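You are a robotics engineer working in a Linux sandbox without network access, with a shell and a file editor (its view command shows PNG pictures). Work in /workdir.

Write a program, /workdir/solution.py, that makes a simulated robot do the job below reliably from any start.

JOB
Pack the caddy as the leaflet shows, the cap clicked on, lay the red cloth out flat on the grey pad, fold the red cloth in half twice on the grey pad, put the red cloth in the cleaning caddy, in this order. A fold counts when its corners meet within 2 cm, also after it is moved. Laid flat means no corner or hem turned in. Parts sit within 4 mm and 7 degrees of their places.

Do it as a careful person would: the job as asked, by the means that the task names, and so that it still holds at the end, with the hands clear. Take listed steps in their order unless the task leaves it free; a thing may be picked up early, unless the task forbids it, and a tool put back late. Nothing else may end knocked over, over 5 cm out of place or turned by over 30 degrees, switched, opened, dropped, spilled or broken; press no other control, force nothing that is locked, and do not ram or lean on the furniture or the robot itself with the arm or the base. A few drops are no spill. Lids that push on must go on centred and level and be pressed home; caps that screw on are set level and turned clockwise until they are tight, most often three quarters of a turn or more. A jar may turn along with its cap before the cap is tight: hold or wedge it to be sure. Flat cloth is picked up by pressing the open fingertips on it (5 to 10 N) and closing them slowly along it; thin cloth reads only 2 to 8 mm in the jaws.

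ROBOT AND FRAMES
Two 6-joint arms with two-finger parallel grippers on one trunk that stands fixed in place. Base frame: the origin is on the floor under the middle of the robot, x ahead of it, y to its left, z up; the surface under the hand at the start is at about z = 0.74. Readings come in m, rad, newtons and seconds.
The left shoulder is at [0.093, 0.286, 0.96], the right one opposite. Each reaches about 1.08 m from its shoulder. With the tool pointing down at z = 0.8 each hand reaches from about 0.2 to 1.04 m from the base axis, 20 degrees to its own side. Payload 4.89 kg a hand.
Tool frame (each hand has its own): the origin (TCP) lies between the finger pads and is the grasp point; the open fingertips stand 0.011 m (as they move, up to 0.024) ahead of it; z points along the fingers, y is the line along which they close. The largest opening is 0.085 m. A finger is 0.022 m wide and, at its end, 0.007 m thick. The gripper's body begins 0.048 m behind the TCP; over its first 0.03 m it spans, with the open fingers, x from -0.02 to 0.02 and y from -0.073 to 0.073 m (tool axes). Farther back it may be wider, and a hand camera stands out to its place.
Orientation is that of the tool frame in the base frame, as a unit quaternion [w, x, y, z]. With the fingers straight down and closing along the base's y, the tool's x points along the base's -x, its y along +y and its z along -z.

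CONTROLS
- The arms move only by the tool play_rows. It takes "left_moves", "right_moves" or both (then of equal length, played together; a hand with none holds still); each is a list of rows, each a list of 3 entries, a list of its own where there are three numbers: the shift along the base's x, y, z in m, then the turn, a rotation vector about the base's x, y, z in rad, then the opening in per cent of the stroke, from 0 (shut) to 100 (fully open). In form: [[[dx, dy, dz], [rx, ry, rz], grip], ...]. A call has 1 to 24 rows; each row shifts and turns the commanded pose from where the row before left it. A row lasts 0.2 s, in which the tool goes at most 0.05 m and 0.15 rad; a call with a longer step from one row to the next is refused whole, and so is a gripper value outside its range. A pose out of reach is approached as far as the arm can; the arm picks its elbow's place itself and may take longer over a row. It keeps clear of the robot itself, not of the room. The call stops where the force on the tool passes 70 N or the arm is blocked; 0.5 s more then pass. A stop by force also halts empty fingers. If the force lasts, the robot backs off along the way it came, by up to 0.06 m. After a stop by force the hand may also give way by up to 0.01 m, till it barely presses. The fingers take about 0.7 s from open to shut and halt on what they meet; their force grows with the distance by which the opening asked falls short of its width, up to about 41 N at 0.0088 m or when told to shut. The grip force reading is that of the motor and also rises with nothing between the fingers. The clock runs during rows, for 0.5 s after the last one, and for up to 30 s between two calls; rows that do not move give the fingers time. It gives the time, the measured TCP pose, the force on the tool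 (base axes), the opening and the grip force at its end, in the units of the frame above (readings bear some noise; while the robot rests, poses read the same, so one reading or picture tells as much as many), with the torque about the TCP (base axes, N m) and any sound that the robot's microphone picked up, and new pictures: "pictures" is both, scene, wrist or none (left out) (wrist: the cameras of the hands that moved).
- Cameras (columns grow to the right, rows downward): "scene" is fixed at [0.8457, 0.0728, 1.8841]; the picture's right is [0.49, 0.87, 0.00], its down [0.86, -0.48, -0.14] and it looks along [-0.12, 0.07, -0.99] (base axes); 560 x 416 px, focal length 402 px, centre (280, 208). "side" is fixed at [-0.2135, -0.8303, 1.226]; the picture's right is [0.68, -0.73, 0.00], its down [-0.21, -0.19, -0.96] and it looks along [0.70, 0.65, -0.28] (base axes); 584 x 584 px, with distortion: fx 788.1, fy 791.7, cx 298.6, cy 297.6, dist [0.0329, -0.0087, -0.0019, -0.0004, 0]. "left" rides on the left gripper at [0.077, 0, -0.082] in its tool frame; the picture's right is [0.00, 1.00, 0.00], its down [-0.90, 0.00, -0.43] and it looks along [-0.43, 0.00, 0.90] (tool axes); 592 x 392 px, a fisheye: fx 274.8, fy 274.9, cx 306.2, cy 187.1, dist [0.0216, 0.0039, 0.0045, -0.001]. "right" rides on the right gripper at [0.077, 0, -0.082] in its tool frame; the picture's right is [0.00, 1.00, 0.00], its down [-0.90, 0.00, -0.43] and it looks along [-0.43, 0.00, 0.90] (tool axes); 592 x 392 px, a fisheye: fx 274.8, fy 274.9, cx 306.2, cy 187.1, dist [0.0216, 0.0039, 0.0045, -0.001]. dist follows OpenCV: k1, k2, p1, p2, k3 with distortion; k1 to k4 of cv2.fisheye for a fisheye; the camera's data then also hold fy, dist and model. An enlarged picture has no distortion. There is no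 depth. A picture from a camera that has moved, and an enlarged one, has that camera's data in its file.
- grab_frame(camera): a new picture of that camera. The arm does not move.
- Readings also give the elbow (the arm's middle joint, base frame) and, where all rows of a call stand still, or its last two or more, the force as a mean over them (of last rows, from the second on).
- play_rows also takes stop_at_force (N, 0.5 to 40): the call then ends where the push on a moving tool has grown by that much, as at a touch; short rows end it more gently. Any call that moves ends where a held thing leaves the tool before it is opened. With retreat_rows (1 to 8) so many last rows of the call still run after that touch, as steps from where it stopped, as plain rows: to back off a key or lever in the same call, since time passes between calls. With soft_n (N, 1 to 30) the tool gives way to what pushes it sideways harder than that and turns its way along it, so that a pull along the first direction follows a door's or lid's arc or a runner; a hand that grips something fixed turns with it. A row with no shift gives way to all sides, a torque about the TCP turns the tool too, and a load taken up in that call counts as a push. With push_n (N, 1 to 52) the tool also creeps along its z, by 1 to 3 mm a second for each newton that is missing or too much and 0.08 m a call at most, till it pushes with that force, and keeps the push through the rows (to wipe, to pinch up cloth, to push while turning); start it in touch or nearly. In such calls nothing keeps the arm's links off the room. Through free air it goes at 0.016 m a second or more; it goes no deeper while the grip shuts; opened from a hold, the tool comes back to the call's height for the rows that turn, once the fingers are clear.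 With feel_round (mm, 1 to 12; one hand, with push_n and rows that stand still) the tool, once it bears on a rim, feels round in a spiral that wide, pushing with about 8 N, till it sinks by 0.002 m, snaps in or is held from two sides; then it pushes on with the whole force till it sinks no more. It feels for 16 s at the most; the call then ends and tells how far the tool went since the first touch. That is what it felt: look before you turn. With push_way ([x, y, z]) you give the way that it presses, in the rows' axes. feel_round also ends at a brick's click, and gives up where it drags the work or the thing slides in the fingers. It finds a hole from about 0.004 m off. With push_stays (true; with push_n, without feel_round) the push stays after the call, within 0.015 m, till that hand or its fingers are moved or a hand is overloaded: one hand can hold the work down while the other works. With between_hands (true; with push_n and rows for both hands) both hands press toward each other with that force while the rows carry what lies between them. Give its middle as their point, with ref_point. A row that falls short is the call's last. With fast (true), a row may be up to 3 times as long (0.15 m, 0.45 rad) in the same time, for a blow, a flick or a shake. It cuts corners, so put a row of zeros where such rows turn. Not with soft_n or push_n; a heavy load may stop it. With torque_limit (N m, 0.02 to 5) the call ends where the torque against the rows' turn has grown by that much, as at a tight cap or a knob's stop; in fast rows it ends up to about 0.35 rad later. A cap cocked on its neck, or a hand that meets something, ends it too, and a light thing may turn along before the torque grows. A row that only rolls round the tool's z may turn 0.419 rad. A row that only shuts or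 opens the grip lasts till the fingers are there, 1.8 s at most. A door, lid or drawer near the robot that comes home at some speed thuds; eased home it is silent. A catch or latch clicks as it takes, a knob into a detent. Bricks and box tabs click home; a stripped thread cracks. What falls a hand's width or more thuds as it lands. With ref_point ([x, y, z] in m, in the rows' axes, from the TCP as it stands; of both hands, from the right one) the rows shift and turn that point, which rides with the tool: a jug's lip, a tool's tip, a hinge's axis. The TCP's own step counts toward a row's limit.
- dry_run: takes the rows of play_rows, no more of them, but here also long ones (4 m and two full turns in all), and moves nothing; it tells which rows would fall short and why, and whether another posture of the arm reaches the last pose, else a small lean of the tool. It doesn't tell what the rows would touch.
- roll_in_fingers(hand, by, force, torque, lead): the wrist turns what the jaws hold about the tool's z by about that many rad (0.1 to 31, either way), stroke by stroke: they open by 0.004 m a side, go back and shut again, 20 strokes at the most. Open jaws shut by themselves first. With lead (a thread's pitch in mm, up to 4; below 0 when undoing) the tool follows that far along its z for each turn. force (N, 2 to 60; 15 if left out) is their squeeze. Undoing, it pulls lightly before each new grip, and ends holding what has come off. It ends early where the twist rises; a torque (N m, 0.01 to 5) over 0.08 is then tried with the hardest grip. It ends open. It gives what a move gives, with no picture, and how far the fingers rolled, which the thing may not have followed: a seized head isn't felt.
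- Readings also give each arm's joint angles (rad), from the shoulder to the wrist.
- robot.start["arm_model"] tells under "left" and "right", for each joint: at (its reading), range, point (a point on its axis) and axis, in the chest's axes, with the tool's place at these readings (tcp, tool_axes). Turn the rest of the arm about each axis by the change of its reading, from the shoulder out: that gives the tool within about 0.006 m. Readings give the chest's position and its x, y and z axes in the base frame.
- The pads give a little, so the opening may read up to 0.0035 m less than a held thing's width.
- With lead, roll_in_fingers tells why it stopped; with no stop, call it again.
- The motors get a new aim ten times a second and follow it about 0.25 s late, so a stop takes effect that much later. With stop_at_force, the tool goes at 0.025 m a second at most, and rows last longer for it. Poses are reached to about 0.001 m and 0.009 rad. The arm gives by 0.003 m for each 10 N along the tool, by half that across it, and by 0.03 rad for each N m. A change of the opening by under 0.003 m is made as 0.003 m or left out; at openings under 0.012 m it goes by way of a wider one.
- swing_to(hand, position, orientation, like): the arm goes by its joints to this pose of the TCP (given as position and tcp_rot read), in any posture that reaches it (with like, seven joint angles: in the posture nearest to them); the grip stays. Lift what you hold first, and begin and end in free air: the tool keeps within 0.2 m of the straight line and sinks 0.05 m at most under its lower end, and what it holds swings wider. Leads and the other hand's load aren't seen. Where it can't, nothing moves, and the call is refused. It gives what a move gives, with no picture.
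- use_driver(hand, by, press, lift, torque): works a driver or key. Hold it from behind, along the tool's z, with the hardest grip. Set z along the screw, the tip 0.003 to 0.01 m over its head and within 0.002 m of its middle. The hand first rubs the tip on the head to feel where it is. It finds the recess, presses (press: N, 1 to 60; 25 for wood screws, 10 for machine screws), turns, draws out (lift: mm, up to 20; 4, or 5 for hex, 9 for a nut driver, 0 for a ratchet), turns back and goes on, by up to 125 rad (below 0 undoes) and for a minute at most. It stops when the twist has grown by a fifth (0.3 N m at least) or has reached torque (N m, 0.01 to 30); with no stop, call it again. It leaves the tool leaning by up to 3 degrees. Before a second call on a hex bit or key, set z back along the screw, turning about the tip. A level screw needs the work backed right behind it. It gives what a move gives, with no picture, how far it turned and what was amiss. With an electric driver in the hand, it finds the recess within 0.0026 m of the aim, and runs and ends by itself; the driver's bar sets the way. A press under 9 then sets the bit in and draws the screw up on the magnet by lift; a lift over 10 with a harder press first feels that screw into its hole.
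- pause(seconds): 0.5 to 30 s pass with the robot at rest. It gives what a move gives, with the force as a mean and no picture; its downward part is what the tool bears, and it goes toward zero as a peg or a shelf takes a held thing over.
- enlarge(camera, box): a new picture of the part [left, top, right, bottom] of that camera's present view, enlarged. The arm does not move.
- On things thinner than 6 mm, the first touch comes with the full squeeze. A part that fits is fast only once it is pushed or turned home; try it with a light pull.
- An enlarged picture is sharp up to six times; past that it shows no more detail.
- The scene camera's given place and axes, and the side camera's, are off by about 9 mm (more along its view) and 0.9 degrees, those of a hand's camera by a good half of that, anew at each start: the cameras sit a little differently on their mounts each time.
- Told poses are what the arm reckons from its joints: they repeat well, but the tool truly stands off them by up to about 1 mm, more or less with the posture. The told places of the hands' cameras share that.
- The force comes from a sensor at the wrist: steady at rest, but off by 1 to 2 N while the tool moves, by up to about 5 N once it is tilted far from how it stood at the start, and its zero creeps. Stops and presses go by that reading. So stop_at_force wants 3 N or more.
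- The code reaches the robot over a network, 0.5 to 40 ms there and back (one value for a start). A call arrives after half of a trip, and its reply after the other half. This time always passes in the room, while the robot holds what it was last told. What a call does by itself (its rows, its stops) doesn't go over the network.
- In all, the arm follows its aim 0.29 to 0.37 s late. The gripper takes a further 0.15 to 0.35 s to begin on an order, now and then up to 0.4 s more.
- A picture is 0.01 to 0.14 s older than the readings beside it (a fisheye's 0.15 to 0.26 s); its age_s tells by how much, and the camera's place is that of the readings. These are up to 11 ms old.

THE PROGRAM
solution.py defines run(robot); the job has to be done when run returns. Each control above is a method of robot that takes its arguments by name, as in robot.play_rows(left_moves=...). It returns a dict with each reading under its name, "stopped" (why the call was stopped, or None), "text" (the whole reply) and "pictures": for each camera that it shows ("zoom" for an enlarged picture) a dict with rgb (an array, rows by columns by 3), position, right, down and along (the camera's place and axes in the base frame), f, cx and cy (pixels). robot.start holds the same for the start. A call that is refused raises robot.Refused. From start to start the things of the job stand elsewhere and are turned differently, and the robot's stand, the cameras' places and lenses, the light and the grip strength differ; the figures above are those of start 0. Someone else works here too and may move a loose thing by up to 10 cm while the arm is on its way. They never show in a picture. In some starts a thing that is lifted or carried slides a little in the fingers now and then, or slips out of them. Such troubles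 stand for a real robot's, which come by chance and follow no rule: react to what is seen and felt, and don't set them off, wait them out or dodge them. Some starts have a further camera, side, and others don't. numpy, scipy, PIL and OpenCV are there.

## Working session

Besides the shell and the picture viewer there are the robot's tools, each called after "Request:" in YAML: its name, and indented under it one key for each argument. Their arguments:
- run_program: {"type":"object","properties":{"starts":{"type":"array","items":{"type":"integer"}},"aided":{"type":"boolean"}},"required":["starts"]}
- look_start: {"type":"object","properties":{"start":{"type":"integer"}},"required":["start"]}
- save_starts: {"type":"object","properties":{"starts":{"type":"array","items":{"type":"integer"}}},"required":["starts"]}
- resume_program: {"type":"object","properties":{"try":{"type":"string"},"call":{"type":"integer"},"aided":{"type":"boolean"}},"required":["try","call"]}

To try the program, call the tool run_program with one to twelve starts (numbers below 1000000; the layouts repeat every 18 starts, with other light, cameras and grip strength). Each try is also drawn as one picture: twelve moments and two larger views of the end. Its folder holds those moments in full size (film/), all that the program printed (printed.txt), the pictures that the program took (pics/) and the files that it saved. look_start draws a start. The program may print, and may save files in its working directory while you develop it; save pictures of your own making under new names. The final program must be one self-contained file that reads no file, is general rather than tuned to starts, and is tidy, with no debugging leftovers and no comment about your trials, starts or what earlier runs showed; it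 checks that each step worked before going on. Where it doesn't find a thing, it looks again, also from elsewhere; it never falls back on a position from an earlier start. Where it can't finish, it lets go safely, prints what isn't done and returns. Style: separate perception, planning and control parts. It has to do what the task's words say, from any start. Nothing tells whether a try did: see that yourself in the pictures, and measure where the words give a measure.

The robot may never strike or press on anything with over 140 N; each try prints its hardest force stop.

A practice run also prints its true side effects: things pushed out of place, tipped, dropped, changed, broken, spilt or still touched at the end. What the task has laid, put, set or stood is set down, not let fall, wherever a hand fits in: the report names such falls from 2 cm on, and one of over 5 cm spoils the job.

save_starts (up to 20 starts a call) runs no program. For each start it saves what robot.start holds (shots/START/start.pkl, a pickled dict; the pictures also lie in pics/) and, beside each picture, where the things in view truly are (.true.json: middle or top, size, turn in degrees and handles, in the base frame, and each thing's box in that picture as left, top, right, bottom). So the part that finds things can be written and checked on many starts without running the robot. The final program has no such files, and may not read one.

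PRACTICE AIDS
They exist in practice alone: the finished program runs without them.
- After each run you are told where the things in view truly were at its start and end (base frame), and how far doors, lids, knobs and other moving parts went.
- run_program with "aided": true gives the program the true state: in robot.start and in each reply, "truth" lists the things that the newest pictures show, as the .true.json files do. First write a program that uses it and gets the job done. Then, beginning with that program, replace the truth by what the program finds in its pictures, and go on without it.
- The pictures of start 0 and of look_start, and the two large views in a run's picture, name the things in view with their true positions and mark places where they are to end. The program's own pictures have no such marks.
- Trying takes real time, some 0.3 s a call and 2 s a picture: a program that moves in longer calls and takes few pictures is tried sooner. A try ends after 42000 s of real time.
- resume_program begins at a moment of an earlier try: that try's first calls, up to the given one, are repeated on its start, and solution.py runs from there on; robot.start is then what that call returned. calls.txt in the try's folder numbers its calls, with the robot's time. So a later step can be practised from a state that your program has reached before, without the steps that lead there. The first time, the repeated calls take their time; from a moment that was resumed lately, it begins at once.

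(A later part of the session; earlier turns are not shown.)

```bash
cd /workdir/dev; cat src/72_survey.py; cat dbg.py c1.py
```

```text
# ======================================================================================
# Control: looking
# ======================================================================================

FAIR_FIT, GOOD_FIT = 0.55, 0.68


class Survey:
    """Takes pictures, and keeps the room up to date with what they show."""

    def __init__(self, rig, room):
        self.rig, self.room = rig, room
        self.views = {part: [] for part in PARTS}
        self.cap_known = False

    def begin(self):
        """Finds the pad, and from its outline how each camera sits on its mount."""
        rig, room = self.rig, self.room
        rig.move(PARKING)
        for _ in range(3):
            scene = rig.look("scene")
            room.pad = Pad.spot(scene)
            if room.pad:
                break
        else:
            raise Trouble("the grey pad is not to be seen")
        seen, room.leaflet = room.pad, spot_leaflet(scene, room.pad)
        for _ in range(2):
            views = self.pad_views("left", 1.0) + self.pad_views("right", -1.0)
            guess = next(filter(None, map(Pad.spot, views)), room.pad)
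            room.pad, shares = calibrate(guess, views, 0.05, 0.01)
            log("calibrated", room.pad.p, np.round(shares, 2))  #D
            if np.median(shares) > 0.6:
                break
        room.pad = calibrate(self.touch_pad(), views, 0.005)[0]
        log("touched", room.pad.p)  #D
        rig.park()
        aim_camera(scene, seen.p, room.pad.p)
        calibrate(room.pad, [rig.zoom("scene", room.pad.p, 0.56)], 1e-5)
        room.outline = spot_table(scene, room.table)

    def touch_pad(self):
        """The pad's pose, with its height as the shut fingertips feel it."""
        rig, pad = self.rig, self.room.pad
        tool = Pose(pad.apply([-0.08, -0.06, finger_reach(0.0)]), tool_axes())
        rig.travel("right", tool.raised(0.04), 0.0)
        touched = (rig.move({"right": tool.raised(0.006)}, step=0.005, stop_at_force=4.0)
                   or rig.move({"right": tool.raised(-0.008)}, step=0.001, stop_at_force=3.0))
        height = rig.pose("right").p[2] - tool.p[2]
        rig.move({"right": tool.raised(0.04)})
        return pad.raised(height) if touched and abs(height) < 0.006 else pad

    def pad_views(self, hand, side):
        rig, views = self.rig, []
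        rig.park(other_hand(hand))
        for yaws, leans in (((0.0,), (0.45,)), ((-1.5 * side, -1.2 * side), (-0.2, 0.0, 0.2)),
                            ((0.0,), (-0.1, 0.1)), ((1.5 * side, 1.2 * side), (-0.2, 0.0, 0.2)),
                            ((2.6 * side, 2.2 * side), (-0.5, -0.7))):
            pose = plan_look(rig.arms[hand], rig.cameras[hand].mount, self.room.pad.p, 0.38,
                             self.room, yaws, leans)
            if pose:
                rig.travel(hand, pose)
                views.append(rig.look(hand))
        return views

    def screened(self, view, without=None):
        return view.behind(self.room.boxes(without, cloth=False))

    def overview(self):
        """Finds the caddy, the leaflet, the loose parts and the cloth with the scene camera."""
        rig, room = self.rig, self.room
        rig.park()
        scene = rig.look("scene")
        room.leaflet = spot_leaflet(scene, room.pad)
        rough = Caddy.spot(scene, room.table) or room.caddy
        if rough is None:
            raise Trouble("the caddy is not to be seen")
        room.caddy = rough
        zooms = [rig.zoom("scene", rough.raised(Caddy.HEIGHT).p, 0.42)]
        room.caddy = Caddy.refine(rough, [zooms[0].behind(room.part_boxes())], 0.01)[0]
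        earlier, room.loose = room.loose, {}
        for part in (BOTTLE, ERASER, BRUSH, CAP):
            if part in room.packed:
                continue
            hints = [scene.on_level(middle, room.table + 0.02)
                     for middle in colour_blobs(self.screened(scene), part.key, room.outline)[:3]]
            for hint in ([earlier[part].p] if part in earlier else []) + hints:
                view = next((z for z in zooms if z.frames(hint, 75)), None)
                if view is None:
                    view = rig.zoom("scene", hint, 0.42)
                    zooms.append(view)
                if self.spot(part, view, FAIR_FIT):
                    break
        room.heap = spot_heap(scene.behind(room.part_boxes()), room.table, room.outline)
        told(self)  #D

    def cloth(self):
        """Finds the caddy and the cloth, and takes the cloth's shape from an enlarged view."""
        rig, room = self.rig, self.room
        for _ in range(3):
            self.overview()
            if room.heap:
                middle = at_height(room.heap.pose.p, room.level_at(room.heap.pose.p) + 0.002)
                size = max(2 * np.linalg.norm(room.heap.half[:2]) + 0.06, 0.3)
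                sheet = Sheet(rig.zoom("scene", middle, size).behind(room.part_boxes() + [room.leaflet]),
                              middle, size + 0.04, room.outline)
                if sheet.area:
                    return sheet
        raise Trouble("the cloth is not to be seen")

    def spot(self, part, view, least):
        view = self.screened(view, part)
        pose, score = spot_part(part, view, self.room.outline, self.room.level_at)
        log("  spot", part.name, view.camera.name, round(score, 2), pose and pose.p)  #D
        if score > least:
            self.room.loose[part], self.views[part] = pose, [view]
            self.cap_known &= part is not CAP
        return score > least

    def peer(self, hand, point, distance, **choices):
        """Takes the hand's camera to where it looks at the point; tells whether it could."""
        rig = self.rig
        pose = plan_look(rig.arms[hand], rig.cameras[hand].mount, point, distance, self.room, **choices)
        if pose:
            rig.park(other_hand(hand))
            rig.travel(hand, pose, STROKE)
        return pose is not None

    def find(self, part):
        """Looks for a part with the scene camera, then with the hands' cameras all over the table."""
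        rig, room = self.rig, self.room
        self.overview()
        seat = room.seat(part)
        if part not in room.loose or np.linalg.norm((room.loose[part].p - seat.p)[:2]) < 0.03:
            self.check_seat(part)
        for y, x in itertools.product((0.3, 0.0, -0.3, 0.55, -0.55), (-0.08, 0.16)):
            hand, point = HANDS[y < 0], room.pad.apply([x, y, 0.0])
            if part not in room.loose and self.peer(hand, point, 0.4):
                self.spot(part, rig.zoom(hand, point, 0.42), GOOD_FIT)
        if part not in room.loose:
            raise Trouble("the %s is not to be seen" % part.name)

    def close_up(self, hand, part, pose):
        return self.screened(self.rig.zoom(hand, pose.p, 1.1 * part.size.max() + 0.05), part)

    def check_loose(self, hand, part):
        """Takes a close look at a loose part, and finds it anew if it has been moved."""
        room = self.room
        view = self.close_up(hand, part, room.loose[part])
        pose, score = refine_part(part, room.loose[part], [view])
        unmoved = np.linalg.norm(pose.p - room.loose[part].p) < 0.004
        log("  check", part.name, round(score, 2), off(self.rig, part, pose))  #D
        if score > GOOD_FIT:
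            self.views[part] = self.views[part][-2:] + [view] if unmoved else [view]
            room.loose[part] = refine_part(part, pose, self.views[part], reaches=(0.004, 0.003))[0]
            log("  joint", len(self.views[part]), off(self.rig, part, room.loose[part]))  #D
            return room.loose[part]
        propped, score = refine_part(part, pose, self.views[part][-2:] + [view],
                                     (0.01, 0.01, 0.01, 0.2, 0.2, 0.2), (0.015, 0.008, 0.004, 0.002))
        log("  propped", round(score, 2), off(self.rig, part, propped))  #D
        if not self.spot(part, self.rig.zoom(hand, pose.p, 0.4), max(score - 0.05, FAIR_FIT)):
            if score < GOOD_FIT:
                del room.loose[part]
                raise Trouble("the %s is not where it was seen" % part.name)
            room.loose[part], self.views[part] = propped, self.views[part] + [view]
        return room.loose[part]

    def check_cap(self):
        """Looks at an end of the loose cap, to tell its open end from its top."""
        rig, room = self.rig, self.room
        cap = room.loose[CAP]
        for hand in sorted(HANDS, key=lambda h: np.linalg.norm(cap.p - rig.arms[h].base)):
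            endwise = wrap(bearing(cap.R[:, 2]) - rig.arms[hand].outward(cap.p), math.pi)
            choices = {} if abs(cap.R[2, 2]) > 0.7 else dict(
                yaws=endwise + np.array([0.0, 0.5, -0.5, 0.8, -0.8]), leans=(0.35, 0.6))
            if self.peer(hand, cap.p, 0.22, **choices):
                cap = self.check_loose(hand, CAP)
                view = self.views[CAP][-1]
                seen = refine_part(CAP, cap, [view], reaches=(0.003, 0.0015))[0]
                facing = cap.R[:, 2] @ unit(view.pose.p - cap.p)
                log("  hollow", round(hollowness(view, seen), 2), round(facing, 2))  #D
                if abs(facing) > 0.3:
                    if (hollowness(view, seen) > 0.2) == (facing > 0):
                        room.loose[CAP] = Pose(cap.p, cap.R * [1, -1, -1])
                    self.cap_known = True
                    return

    def check_caddy(self, hand, point):
        """Takes a close look at the caddy round a point; returns how far that point has moved."""
        rig, room = self.rig, self.room
        part, held = rig.loads[hand] or (None, None)
        screens = room.part_boxes(part) + (part.boxes(rig.pose(hand) @ held) if part else [])
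        before = room.caddy
        pose, share = Caddy.refine(before, [rig.zoom(hand, point, 0.3).behind(screens)])
        log("  caddy", round(share, 2), caddy_off(rig, pose))  #D
        if share < FAIR_FIT:
            wide = rig.look(hand).behind(screens)
            guesses = [before, Caddy.spot(rig.look("scene"), room.table), Caddy.spot(wide, room.table)]
            pose, share = max((Caddy.refine(guess, [wide], 0.02) for guess in guesses if guess),
                              key=lambda fit: fit[1])
            log("  caddy anew", round(share, 2), caddy_off(rig, pose))  #D
            if share < 0.4:
                raise Trouble("the caddy is not where it was seen")
        room.caddy = pose
        return np.linalg.norm((pose @ before.inverse()).apply(point) - point)

    def check_seat(self, part):
        """Looks at a part's place; a part that is seen there counts as loose at that pose."""
        room = self.room
        elsewhere, room.loose[part] = room.loose.get(part), room.seat(part).raised(0.01)
        reached = self.peer("right", room.seat(part).p, 0.24, leans=np.arange(0.2, 0.9, 0.1))
        del room.loose[part]
        if not reached:
            raise Trouble("the caddy is out of reach")
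        self.check_caddy("right", room.seat(part).p)
        seat = room.seat(part)
        view = self.close_up("right", part, seat)
        fits = [refine_part(part, seat.raised(height), [view], (0.001, 0.001, 0.004, 0.03, 0.03, 0.05),
                            (0.006, 0.004, 0.002)) for height in (0.0, 0.01, 0.02)]
        pose, score = max(fits, key=lambda fit: fit[1] - 4.0 * abs(fit[0].p[2] - seat.p[2]))
        log("  seated", part.name, [round(f[1], 2) for f in fits], (pose.p - seat.p) * 1000, round(part.offset(pose, seat)[1], 3), off(self.rig, part, pose))  #D
        if score > 0.45:
            room.loose[part], self.views[part] = pose, []
        elif elsewhere:
            room.loose[part] = elsewhere
import pickle, time, traceback
np.set_printoptions(precision=4, suppress=True, linewidth=170)
T0 = time.time(); TRUE = {}; NPIC = [0]; LASTPIC = [0]
def log(*a):
    with open('log.txt', 'a') as f: print(*a, file=f)
def keep(name, obj): pickle.dump(obj, open(name + '.pkl', 'wb'))
def note(reply):
    for t in reply.get('truth', []) or []:
        TRUE[t['name'], 'centre' in t] = t
def truth(name, centre=True): return TRUE.get((name, centre))
def pictured(rig, cam, reply):
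    note(reply); NPIC[0] += 1; LASTPIC[0] = next(iter(reply["pictures"].values()))
LIMIT = [700]
def played(rig, paths, count, options):
    r = rig.reading
    if r['time_s'] > LIMIT[0]: raise RuntimeError('time limit')
    extra = [l[:170] for l in r['text'].split('\n') if l.strip() and not l.startswith(('left_', 'right_', 'chest', 'time_s', 'left joints', 'right joints', 'stopped', 'truth'))]
    log('    t%.1f' % r['time_s'], count, {k: v for k, v in options.items() if k != 'push_way'} or '', *['%s %s gap %.1f gf %.0f F %s' % (h[0], rig.pose(h).p, 1000 * rig.gap(h), r[h + '_grip_force'], rig.force(h).round(1)) for h in paths], 'STOP ' + r['stopped'][:130] if r['stopped'] else '', extra or '')
def off(rig, part, pose):
    t = truth(part.name)
    if not t: return ''
    return 'err %s tilt %.1f/%s' % (((pose.p - t['centre']) * 1000).round(1), math.degrees(math.acos(min(1, abs(pose.R[2, 2])))), t.get('tilt'))
def caddy_off(rig, pose):
    t = truth('cleaning caddy')
    if not t: return ''
    return 'err %s yaw %.1f/%s' % (((pose.raised(0.021).p - t['centre']) * 1000).round(1), math.degrees(bearing(pose.R[:, 0])), t.get('yaw'))
def told(s):
    r = s.room
    log('overview caddy', caddy_off(s.rig, r.caddy), 'heap', r.heap and (r.heap.pose.p, r.heap.half), *['\n    %s %s' % (p.name, off(s.rig, p, q)) for p, q in r.loose.items()])
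def where(rig, hand, part, tag):
    ld = rig.loads[hand]
    log('  at', tag, 'seat off', ((rig.pose(hand) @ ld[1]).p - rig.room.seat(part).p) * 1000 if ld else (rig.pose(hand).p - rig.room.seat(part).p) * 1000, 'T', rig.reading[hand + '_ft_torque'])
def checkpoint(rig, name):
    r = rig.room
    keep('cp_' + name, dict(cams={n: (c.correction.p, c.correction.R, c.gains) for n, c in rig.cameras.items()}, pad=(r.pad.p, r.pad.R), outline=r.outline, **({'caddy': (r.caddy.p, r.caddy.R)} if r.caddy else {}), packed=[p.name for p in r.packed], t=rig.reading['time_s']))
    log('CHECKPOINT', name, 't', rig.reading['time_s'], 'pics', NPIC[0], 'real', round(time.time() - T0))
def resumed(robot, cp):
    """rig for a resumed run; cp is a checkpoint pickle"""
    d = pickle.load(open(cp, 'rb'))
    robot.start['pictures'] = {}
    for n in HANDS + ('scene',):
        r = robot.grab_frame(camera=n); note(r); robot.start['pictures'][n] = r['pictures'][n]
    room = Room(); rig = Rig(robot, room); survey = Survey(rig, room)
    for n, (p, R, g) in d['cams'].items():
        rig.cameras[n].correction = Pose(p, R); rig.cameras[n].gains = g
    room.pad = Pose(*d['pad']); room.packed = {p for p in PARTS if p.name in d['packed']}
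    scene = View(rig.cameras['scene'], robot.start['pictures']['scene'], np.vstack([rig.balls(h) for h in HANDS]))
    room.outline = d.get('outline', None)
    if room.outline is None: room.outline = spot_table(scene, room.table)
    room.leaflet = spot_leaflet(scene, room.pad); room.caddy = Pose(*d['caddy']) if 'caddy' in d else Caddy.spot(scene, room.table)
    for h in HANDS:
        if rig.gap(h) < 0.008: rig.asked[h] = 0.0
    return room, rig, survey
NSHEET = [0]
def true_corners(rig):
    t = truth('red cloth')
    return (np.array(t['own_corners']), t['lies_open']) if t and 'own_corners' in t else (np.zeros((0, 3)), 0)
def sheet_seen(rig, S, tag=''):
    tc, opened = true_corners(rig); NSHEET[0] += 1
    im = np.clip(S.rgb * 200 / np.percentile(S.rgb[S.mask > 0], 95), 0, 255).astype(np.uint8).copy()
    cv2.polylines(im, [S.plan.cell(S.outline).round().astype(np.int32)], True, (255, 255, 0), 1)
    im = np.ascontiguousarray(im.transpose(1, 0, 2)[::-1, ::-1]); H, W = im.shape[:2]
    def px(p): c = S.plan.cell(p); return (int(W - 1 - c[1]), int(H - 1 - c[0]))
    for e, col in zip(S.hems(), [(0, 255, 0), (255, 160, 0), (60, 60, 255)]): cv2.polylines(im, [np.array([px(p) for p in e.line], np.int32)], False, col, 2)
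    keep('sheet%02d' % NSHEET[0], dict(rgb=S.rgb.astype(np.float16), seen=S.seen, origin=S.plan.origin, z=S.plan.z, true=tc))
    for p in tc: cv2.circle(im, px(p), 4, (0, 255, 255), 2)
    cv2.putText(im, '%s %.0f%% true %.0f t%.0f' % (tag, 100 * S.area / CLOTH_SIDE ** 2, 100 * opened if opened <= 1.5 else opened, rig.reading['time_s']), (5, 22), 0, 0.7, (255, 255, 0), 2)
    cv2.imwrite('sheet%02d.png' % NSHEET[0], im[..., ::-1])
    log('SHEET', NSHEET[0], tag, 'area %.3f' % (S.area / CLOTH_SIDE ** 2), 'true', opened, (1000 * tc).round().astype(int).tolist(), 'hems', ['%.0f/%.0f' % (1000 * e.length, 1000 * e.merit) for e in S.hems()], 't%.0f' % rig.reading['time_s'], 'real', round(time.time() - T0))
def side_shot(rig, p, size=0.5):
    try:
        r = rig.robot.grab_frame(camera='side') if 'side' not in SIDE else None
        if r: SIDE['side'] = r['pictures']['side']
        q = SIDE['side']; L = Lens(q); e = told_pose(q); u = L.pixels(e.inverse().apply(p)); h = L.f[0] * size / 2 / np.linalg.norm(p - e.p)
        u = np.clip(u, h, L.size - h); r = rig.robot.enlarge(camera='side', box=[int(v) for v in (*(u - h), *(u + h))]); note(r); return r
    except Exception as ex:
        r = rig.robot.grab_frame(camera='scene'); note(r); return r
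SIDE = {}
def tips_vs_corners(rig, hands):
    tc, _ = true_corners(rig); out = []
    for h in hands:
        tip = rig.pose(h) @ Pose([0, 0, 0.024])
        if len(tc):
            k = np.linalg.norm(tc - tip.p, axis=1).argmin(); out.append('%s gap %.1f gf %.0f corner%d in tool %s' % (h[0], 1000 * rig.gap(h), rig.squeeze(h), k, (1000 * tip.inverse().apply(tc[k])).round(0)))
        else: out.append('%s gap %.1f gf %.0f' % (h[0], 1000 * rig.gap(h), rig.squeeze(h)))
    return out
def pinched(rig, holds):
    log('  PINCHED', ['%s gap %.1f gf %.0f' % (h[0], 1000 * rig.gap(h), rig.squeeze(h)) for h in holds])
def planned(f, c):
    log('  PLAN cost %.1f way %s' % (c.cost, c.way.round(1)), 'FLIP' * getattr(c, 'flip', 0), *['%s %s yaw %.2f lean %.2f draw %.0f -> %s swing %.2f lean %.2f' % (h[0], x.p.round(3), x.yaw, np.linalg.norm(x.tilt), 1000 * x.draw, c.end[h].p.round(3), c.end[h].yaw - x.yaw, np.linalg.norm(c.end[h].tilt)) for h, x in c.start.items()])
    fn = 'sheet%02d.png' % f.shown if hasattr(f, 'shown') else None
    if fn:
        im = cv2.imread(fn); H, W = im.shape[:2]
        def px(p): q = f.sheet.plan.cell(p); return (int(W - 1 - q[1]), int(H - 1 - q[0]))
        for x in c.start.values():
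            o = x.opened().p
            for s in (1, -1): cv2.line(im, px(o + s * 0.024 * x.line + 0.011 * heading(x.yaw)), px(o + s * 0.024 * x.line - 0.011 * heading(x.yaw)), (255, 0, 255), 5)
        cv2.imwrite(fn, im)
def hung(rig, span):
    m = (rig.pose('left').p + rig.pose('right').p) / 2; m = m if m[0] > 0.5 else rig.room.pad.p
    r = side_shot(rig, at_height(m, (m[2] + 0.74) / 2), 0.55 if m[2] > 1 else 0.4); NSHEET[0] += 1
    cv2.imwrite('sheet%02d.png' % NSHEET[0], next(iter(r['pictures'].values()))['rgb'][..., ::-1])
    log('  HUNG span %.3f' % span, *tips_vs_corners(rig, HANDS), [rig.force(h).round(1) for h in HANDS])
NTIP = [0]; TIPS = [True]
def tipshot(rig, hands, tag, dz=0.0, size=0.09):
    if not TIPS[0]: return
    for h in hands:
        p = rig.pose(h).apply([0, 0, 0.022]) + dz * UP
        rig.zoom(h, p, size); NTIP[0] += 1
        cv2.imwrite('tip%02d_%03d_%s_%s.png' % (NSHEET[0], NTIP[0], h[0], tag), LASTPIC[0]['rgb'][..., ::-1])
def corners_now(rig, tag):
    rig.rest(); note(rig.robot.grab_frame(camera='scene')); tc, o = true_corners(rig)
    log('  CORNERS', tag, 't%.0f' % rig.reading['time_s'], o, (tc * 1000).round().astype(int).tolist()); return tc
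def quad_seen(f, tag):
    sheet = f.inspect(); q = Quad(sheet); sheet_seen(f.rig, sheet, tag); f.sheet = sheet; f.shown = NSHEET[0]
    log('  QUAD', (q.corners[:, :2] * 1000).round().astype(int).tolist(), 'len', (q.lengths * 1000).round(), 'blunt', (q.blunt * 1000).round(), 'dents', (q.dents * 1000).round(), 'bulge %.0f' % (1000 * q.bulge))
    return q
def balance(rig, h):
    q = rig.pose(h); F = rig.force(h); T = np.array(rig.reading[h + '_ft_torque'])
    return 'F %.1f off %.0f z %.4f' % (F[2], 1000 * (T @ q.R[:, 0]) / -max(F[2], 1), q.apply([0, 0, finger_reach(rig.gap(h))])[2])
def corner_spread(rig):
    tc, o = true_corners(rig); d = cdist(tc, tc)
    return 'pairs 01 %.0f 12 %.0f 23 %.0f 30 %.0f 02 %.0f 13 %.0f' % tuple(1000 * d[a, b] for a, b in ((0, 1), (1, 2), (2, 3), (3, 0), (0, 2), (1, 3)))
VAR = {(0.79, 0.27, 0.78, 0.015, 0): 0}
def variant(robot):
    c = truth('red cloth')['centre']
    table = {(0.791, 0.266): dict(run=0.045, style='along', first=1), (0.752, 0.245): dict(run=0.03, style='along', first=0), (0.792, 0.27): dict(run=0.03, style='beak', first=1),
             (0.798, 0.196): dict(run=0.06, style='along', first=1), (0.76, 0.238): dict(run=0.045, style='beak', first=1, pitch=0.0), (0.806, 0.258): dict(run=0.03, style='across', first=0)}
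    return table[min(table, key=lambda k: math.hypot(k[0] - c[0], k[1] - c[1]))]
def cloth_job(f, least=4, most=5):
    rig = f.rig
    for k in range(most + 1):
        q = quad_seen(f, 'r%d' % k)
        if k >= least and f.sheet.area > 0.92 * CLOTH_SIDE ** 2 or k == most: break
        try:
            grabs = spreading_grabs(f.sheet)
            any(map(f.spread, grabs)) or any(map(f.haul, grabs))
        except Trouble as t:
            log('TROUBLE', t); f.put_down()
    if f.sheet.area < 0.9 * CLOTH_SIDE ** 2: return
    checkpoint(rig, 'spread')
    if q.blunt.max() > 10:
        for i in np.flatnonzero(q.blunt > 10): f.pat(q, i)
        q = quad_seen(f, 'patted')
    if np.abs(f.room.pad.inverse().apply(q.corners)[:, :2]).max() > 0.172:
        f.centre(q); q = quad_seen(f, 'centred')
    checkpoint(rig, 'flat')
    e = f.fold(q, (1, 3) if P['first'] else (0, 2)); q = quad_seen(f, 'fold1'); log(corner_spread(rig))
    e = f.fold(q, ((e + 1) % 4, (e + 3) % 4)); q = quad_seen(f, 'fold2'); log(corner_spread(rig)); checkpoint(rig, 'folded')
    f.stow(q, e); q = quad_seen(f, 'stowed'); log(corner_spread(rig))
def run(robot):
    note(robot.start); P.update(variant(robot)); log(P); LIMIT[0] = 620
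    room = Room(); rig = Rig(robot, room); survey = Survey(rig, room)
    try:
        survey.begin(); room.packed = set(PARTS); room.caddy = Caddy.spot(rig.look('scene'), room.table); checkpoint(rig, 'begin')
        cloth_job(Folder(rig, room, survey))
    except Exception:
        log(traceback.format_exc())
```

```bash
cd /workdir; cat dev/see.sh; cat dev/mont.py; grep -E "SHEET|QUAD|PLAN|HUNG|PINCHED|TROUBLE" runs/026_start10/log.txt | cut -c1-330
```

```text
#!/bin/bash
# see.sh run [cols width]
cd /workdir; rm -f v/a.png; grep -v '^    t\|^overview\|^    [a-z~]\|^     ' runs/$1/log.txt | cut -c1-${W:-260}
python3 dev/mont.py v/a.png ${2:-5} ${3:-370} $(ls -tr runs/$1/tip*.png runs/$1/sheet*.png 2>/dev/null | sort)
import sys,cv2,numpy as np,glob
def mont(files,out,cols=3,w=560):
    ims=[]
    for f in files:
        im=cv2.imread(f) if isinstance(f,str) else f
        h=int(im.shape[0]*w/im.shape[1]); im=cv2.resize(im,(w,h),interpolation=cv2.INTER_AREA if w<im.shape[1] else cv2.INTER_CUBIC)
        if isinstance(f,str): cv2.putText(im,f.split('/')[-1][:-4],(3,14),0,0.5,(0,255,255),1)
        ims.append(im)
    rows=[]
    for i in range(0,len(ims),cols):
        r=ims[i:i+cols]; H=max(x.shape[0] for x in r)
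        r=[np.pad(x,((0,H-x.shape[0]),(0,0),(0,0))) for x in r]
        while len(r)<cols: r.append(np.zeros((H,w,3),np.uint8))
        rows.append(np.hstack(r))
    cv2.imwrite(out,np.vstack(rows))
if __name__=='__main__':
    mont(sys.argv[4:],sys.argv[1],int(sys.argv[2]),int(sys.argv[3]))
SHEET 1 r0 area 0.242 true 0.24 [[811, 343, 742], [863, 288, 743], [719, 168, 745], [787, 323, 743]] hems ['193/131', '143/49'] t67 real 177
  QUAD [[865, 230], [877, 383], [723, 282], [724, 103]] len [153. 183. 179. 189.] blunt [25. 27.  4. 36.] dents [24. 20. 15. 26.] bulge 4
  PLAN cost 1.2 way [-1. -0. -0.]  l [0.787 0.274 0.741] yaw 3.70 lean 0.18 draw 13 -> [0.644 0.117 0.744] swing 0.32 lean 0.18 r [0.757 0.189 0.741] yaw 1.53 lean 0.18 draw -6 -> [0.643 0.027 0.744] swing 0.32 lean 0.18
  PINCHED ['l gap 2.3 gf 15', 'r gap 3.6 gf 9']
  HUNG span 0.152 l gap 2.3 gf 15 corner3 in tool [25. -2. 13.] r gap 3.6 gf 8 corner2 in tool [30. 61. -6.] [array([-0.2, -0.7,  0.4]), array([-0.7,  0.9, -0.4])]
SHEET 3 r1 area 0.651 true 0.65 [[896, 149, 745], [858, -8, 745], [661, -17, 745], [614, 172, 750]] hems ['288/263', '229/170', '182/166', '92/84'] t126 real 645
  QUAD [[868, -37], [896, 151], [609, 169], [603, -76]] len [189. 288. 246. 268.] blunt [30.  1.  4. 36.] dents [25.  3. 23. 25.] bulge 13
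  PLAN cost 1.4 way [-1. -0. -0.]  l [0.865 0.124 0.745] yaw -0.06 lean 0.00 draw 0 -> [0.66  0.144 0.744] swing 1.66 lean 0.00 r [0.638 0.144 0.745] yaw -0.20 lean 0.00 draw 3 -> [ 0.658 -0.084  0.744] swing 1.66 lean 0.00
  PINCHED ['l gap 2.3 gf 8', 'r gap 2.9 gf 5']
  HUNG span 0.236 l gap 2.3 gf 8 corner0 in tool [-22.  14.  12.] r gap 2.9 gf 5 corner3 in tool [25. 20. -2.] [array([-1.2, -1.2,  1. ]), array([-0.2,  2.1, -0.7])]
SHEET 5 r2 area 0.900 true 0.91 [[634, 159, 745], [912, 167, 745], [910, -122, 745], [629, -112, 756]] hems ['288/268', '292/264', '281/256', '225/131'] t187 real 1076
  QUAD [[913, -122], [912, 172], [664, 177], [627, -119]] len [294. 248. 298. 286.] blunt [4. 4. 3. 9.] dents [ 3.  3. 10.  7.] bulge 29
  PLAN cost 1.4 way [-1. -0. -0.]  l [0.879 0.143 0.745] yaw -0.05 lean 0.00 draw -1 -> [0.661 0.14  0.744] swing 1.58 lean 0.00 r [0.666 0.141 0.745] yaw 0.25 lean 0.00 draw -5 -> [ 0.666 -0.074  0.744] swing 1.58 lean 0.00
  PINCHED ['l gap 2.9 gf 8', 'r gap 2.3 gf 14']
  HUNG span 0.228 l gap 2.3 gf 7 corner1 in tool [-28.   6.  16.] r gap 2.3 gf 14 corner0 in tool [32.  2. -6.] [array([-0.4, -1.4,  0.6]), array([-0.6,  2.1, -0.2])]
SHEET 7 r3 area 0.865 true 0.86 [[680, -114, 747], [686, 173, 745], [914, 180, 746], [908, -113, 757]] hems ['294/274', '257/253', '252/247', '190/175'] t248 real 1543
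  QUAD [[913, -115], [915, 182], [653, 182], [657, -108]] len [298. 262. 290. 257.] blunt [ 4.  3.  5. 13.] dents [ 3.  3.  9. 14.] bulge 4
  PLAN cost 0.6 way [1. 0. 0.]  l [0.884 0.15  0.745] yaw 1.62 lean 0.00 draw 1 -> [0.896 0.144 0.744] swing 0.00 lean 0.00 r [ 0.885 -0.082  0.745] yaw 1.57 lean 0.00 draw 0 -> [ 0.898 -0.087  0.744] swing 0.00 lean 0.00
  PINCHED ['l gap 2.1 gf 43', 'r gap 2.3 gf 9']
  HUNG span 0.231 l gap 2.1 gf 44 corner2 in tool [-27.  -2.  -1.] r gap 2.3 gf 9 corner3 in tool [ 29. -18.   7.] [array([ 0. , -1. ,  0.6]), array([-0.6,  2.6,  0.2])]
SHEET 9 r4 area 0.795 true 0.79 [[682, -124, 745], [681, 167, 745], [916, 162, 764], [903, -90, 745]] hems ['307/271', '261/223', '253/181', '195/174'] t312 real 1854
  QUAD [[901, -118], [905, 169], [666, 174], [664, -123]] len [287. 240. 297. 238.] blunt [1. 1. 1. 4.] dents [ 8.  5.  3. 11.] bulge 18
  PLAN cost 0.6 way [-1. -0. -0.]  l [0.695 0.144 0.745] yaw 4.71 lean 0.00 draw -0 -> [0.662 0.149 0.744] swing 0.01 lean 0.00 r [ 0.696 -0.1    0.745] yaw -1.50 lean 0.00 draw 1 -> [ 0.665 -0.094  0.744] swing 0.01 lean 0.00
  PINCHED ['l gap 2.9 gf 4', 'r gap 2.9 gf 8']
  HUNG span 0.252 l gap 2.9 gf 5 corner1 in tool [24. -8. 37.] r gap 2.9 gf 7 corner0 in tool [-22. -19.  37.] [array([-0.1, -1.9,  1.3]), array([-0.5,  2.3, -0.3])]
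SHEET 11 r5 area 0.720 true 0.71 [[720, -116, 749], [714, 175, 747], [886, 175, 750], [871, -94, 745]] hems ['298/286', '233/216', '208/189', '300/148'] t382 real 2258
  QUAD [[858, -113], [881, 180], [652, 180], [659, -119]] len [294. 229. 299. 199.] blunt [1. 1. 3. 3.] dents [13.  2.  2.  1.] bulge 9
```

```bash
cd /workdir; python3 - <<'E'
import cv2,glob,numpy as np
fs=sorted(glob.glob('runs/026_start10/tip*.png'))
ims=[]
for f in fs:
    im=cv2.resize(cv2.imread(f),(380,380)); cv2.putText(im,f.split('/')[-1],(5,20),0,0.6,(0,255,255),2); ims.append(im)
rows=[np.hstack(ims[i:i+4]) for i in range(4,len(ims),4)]
cv2.imwrite('v/a.png',np.vstack(rows))
E
```

```text
(no output)
```

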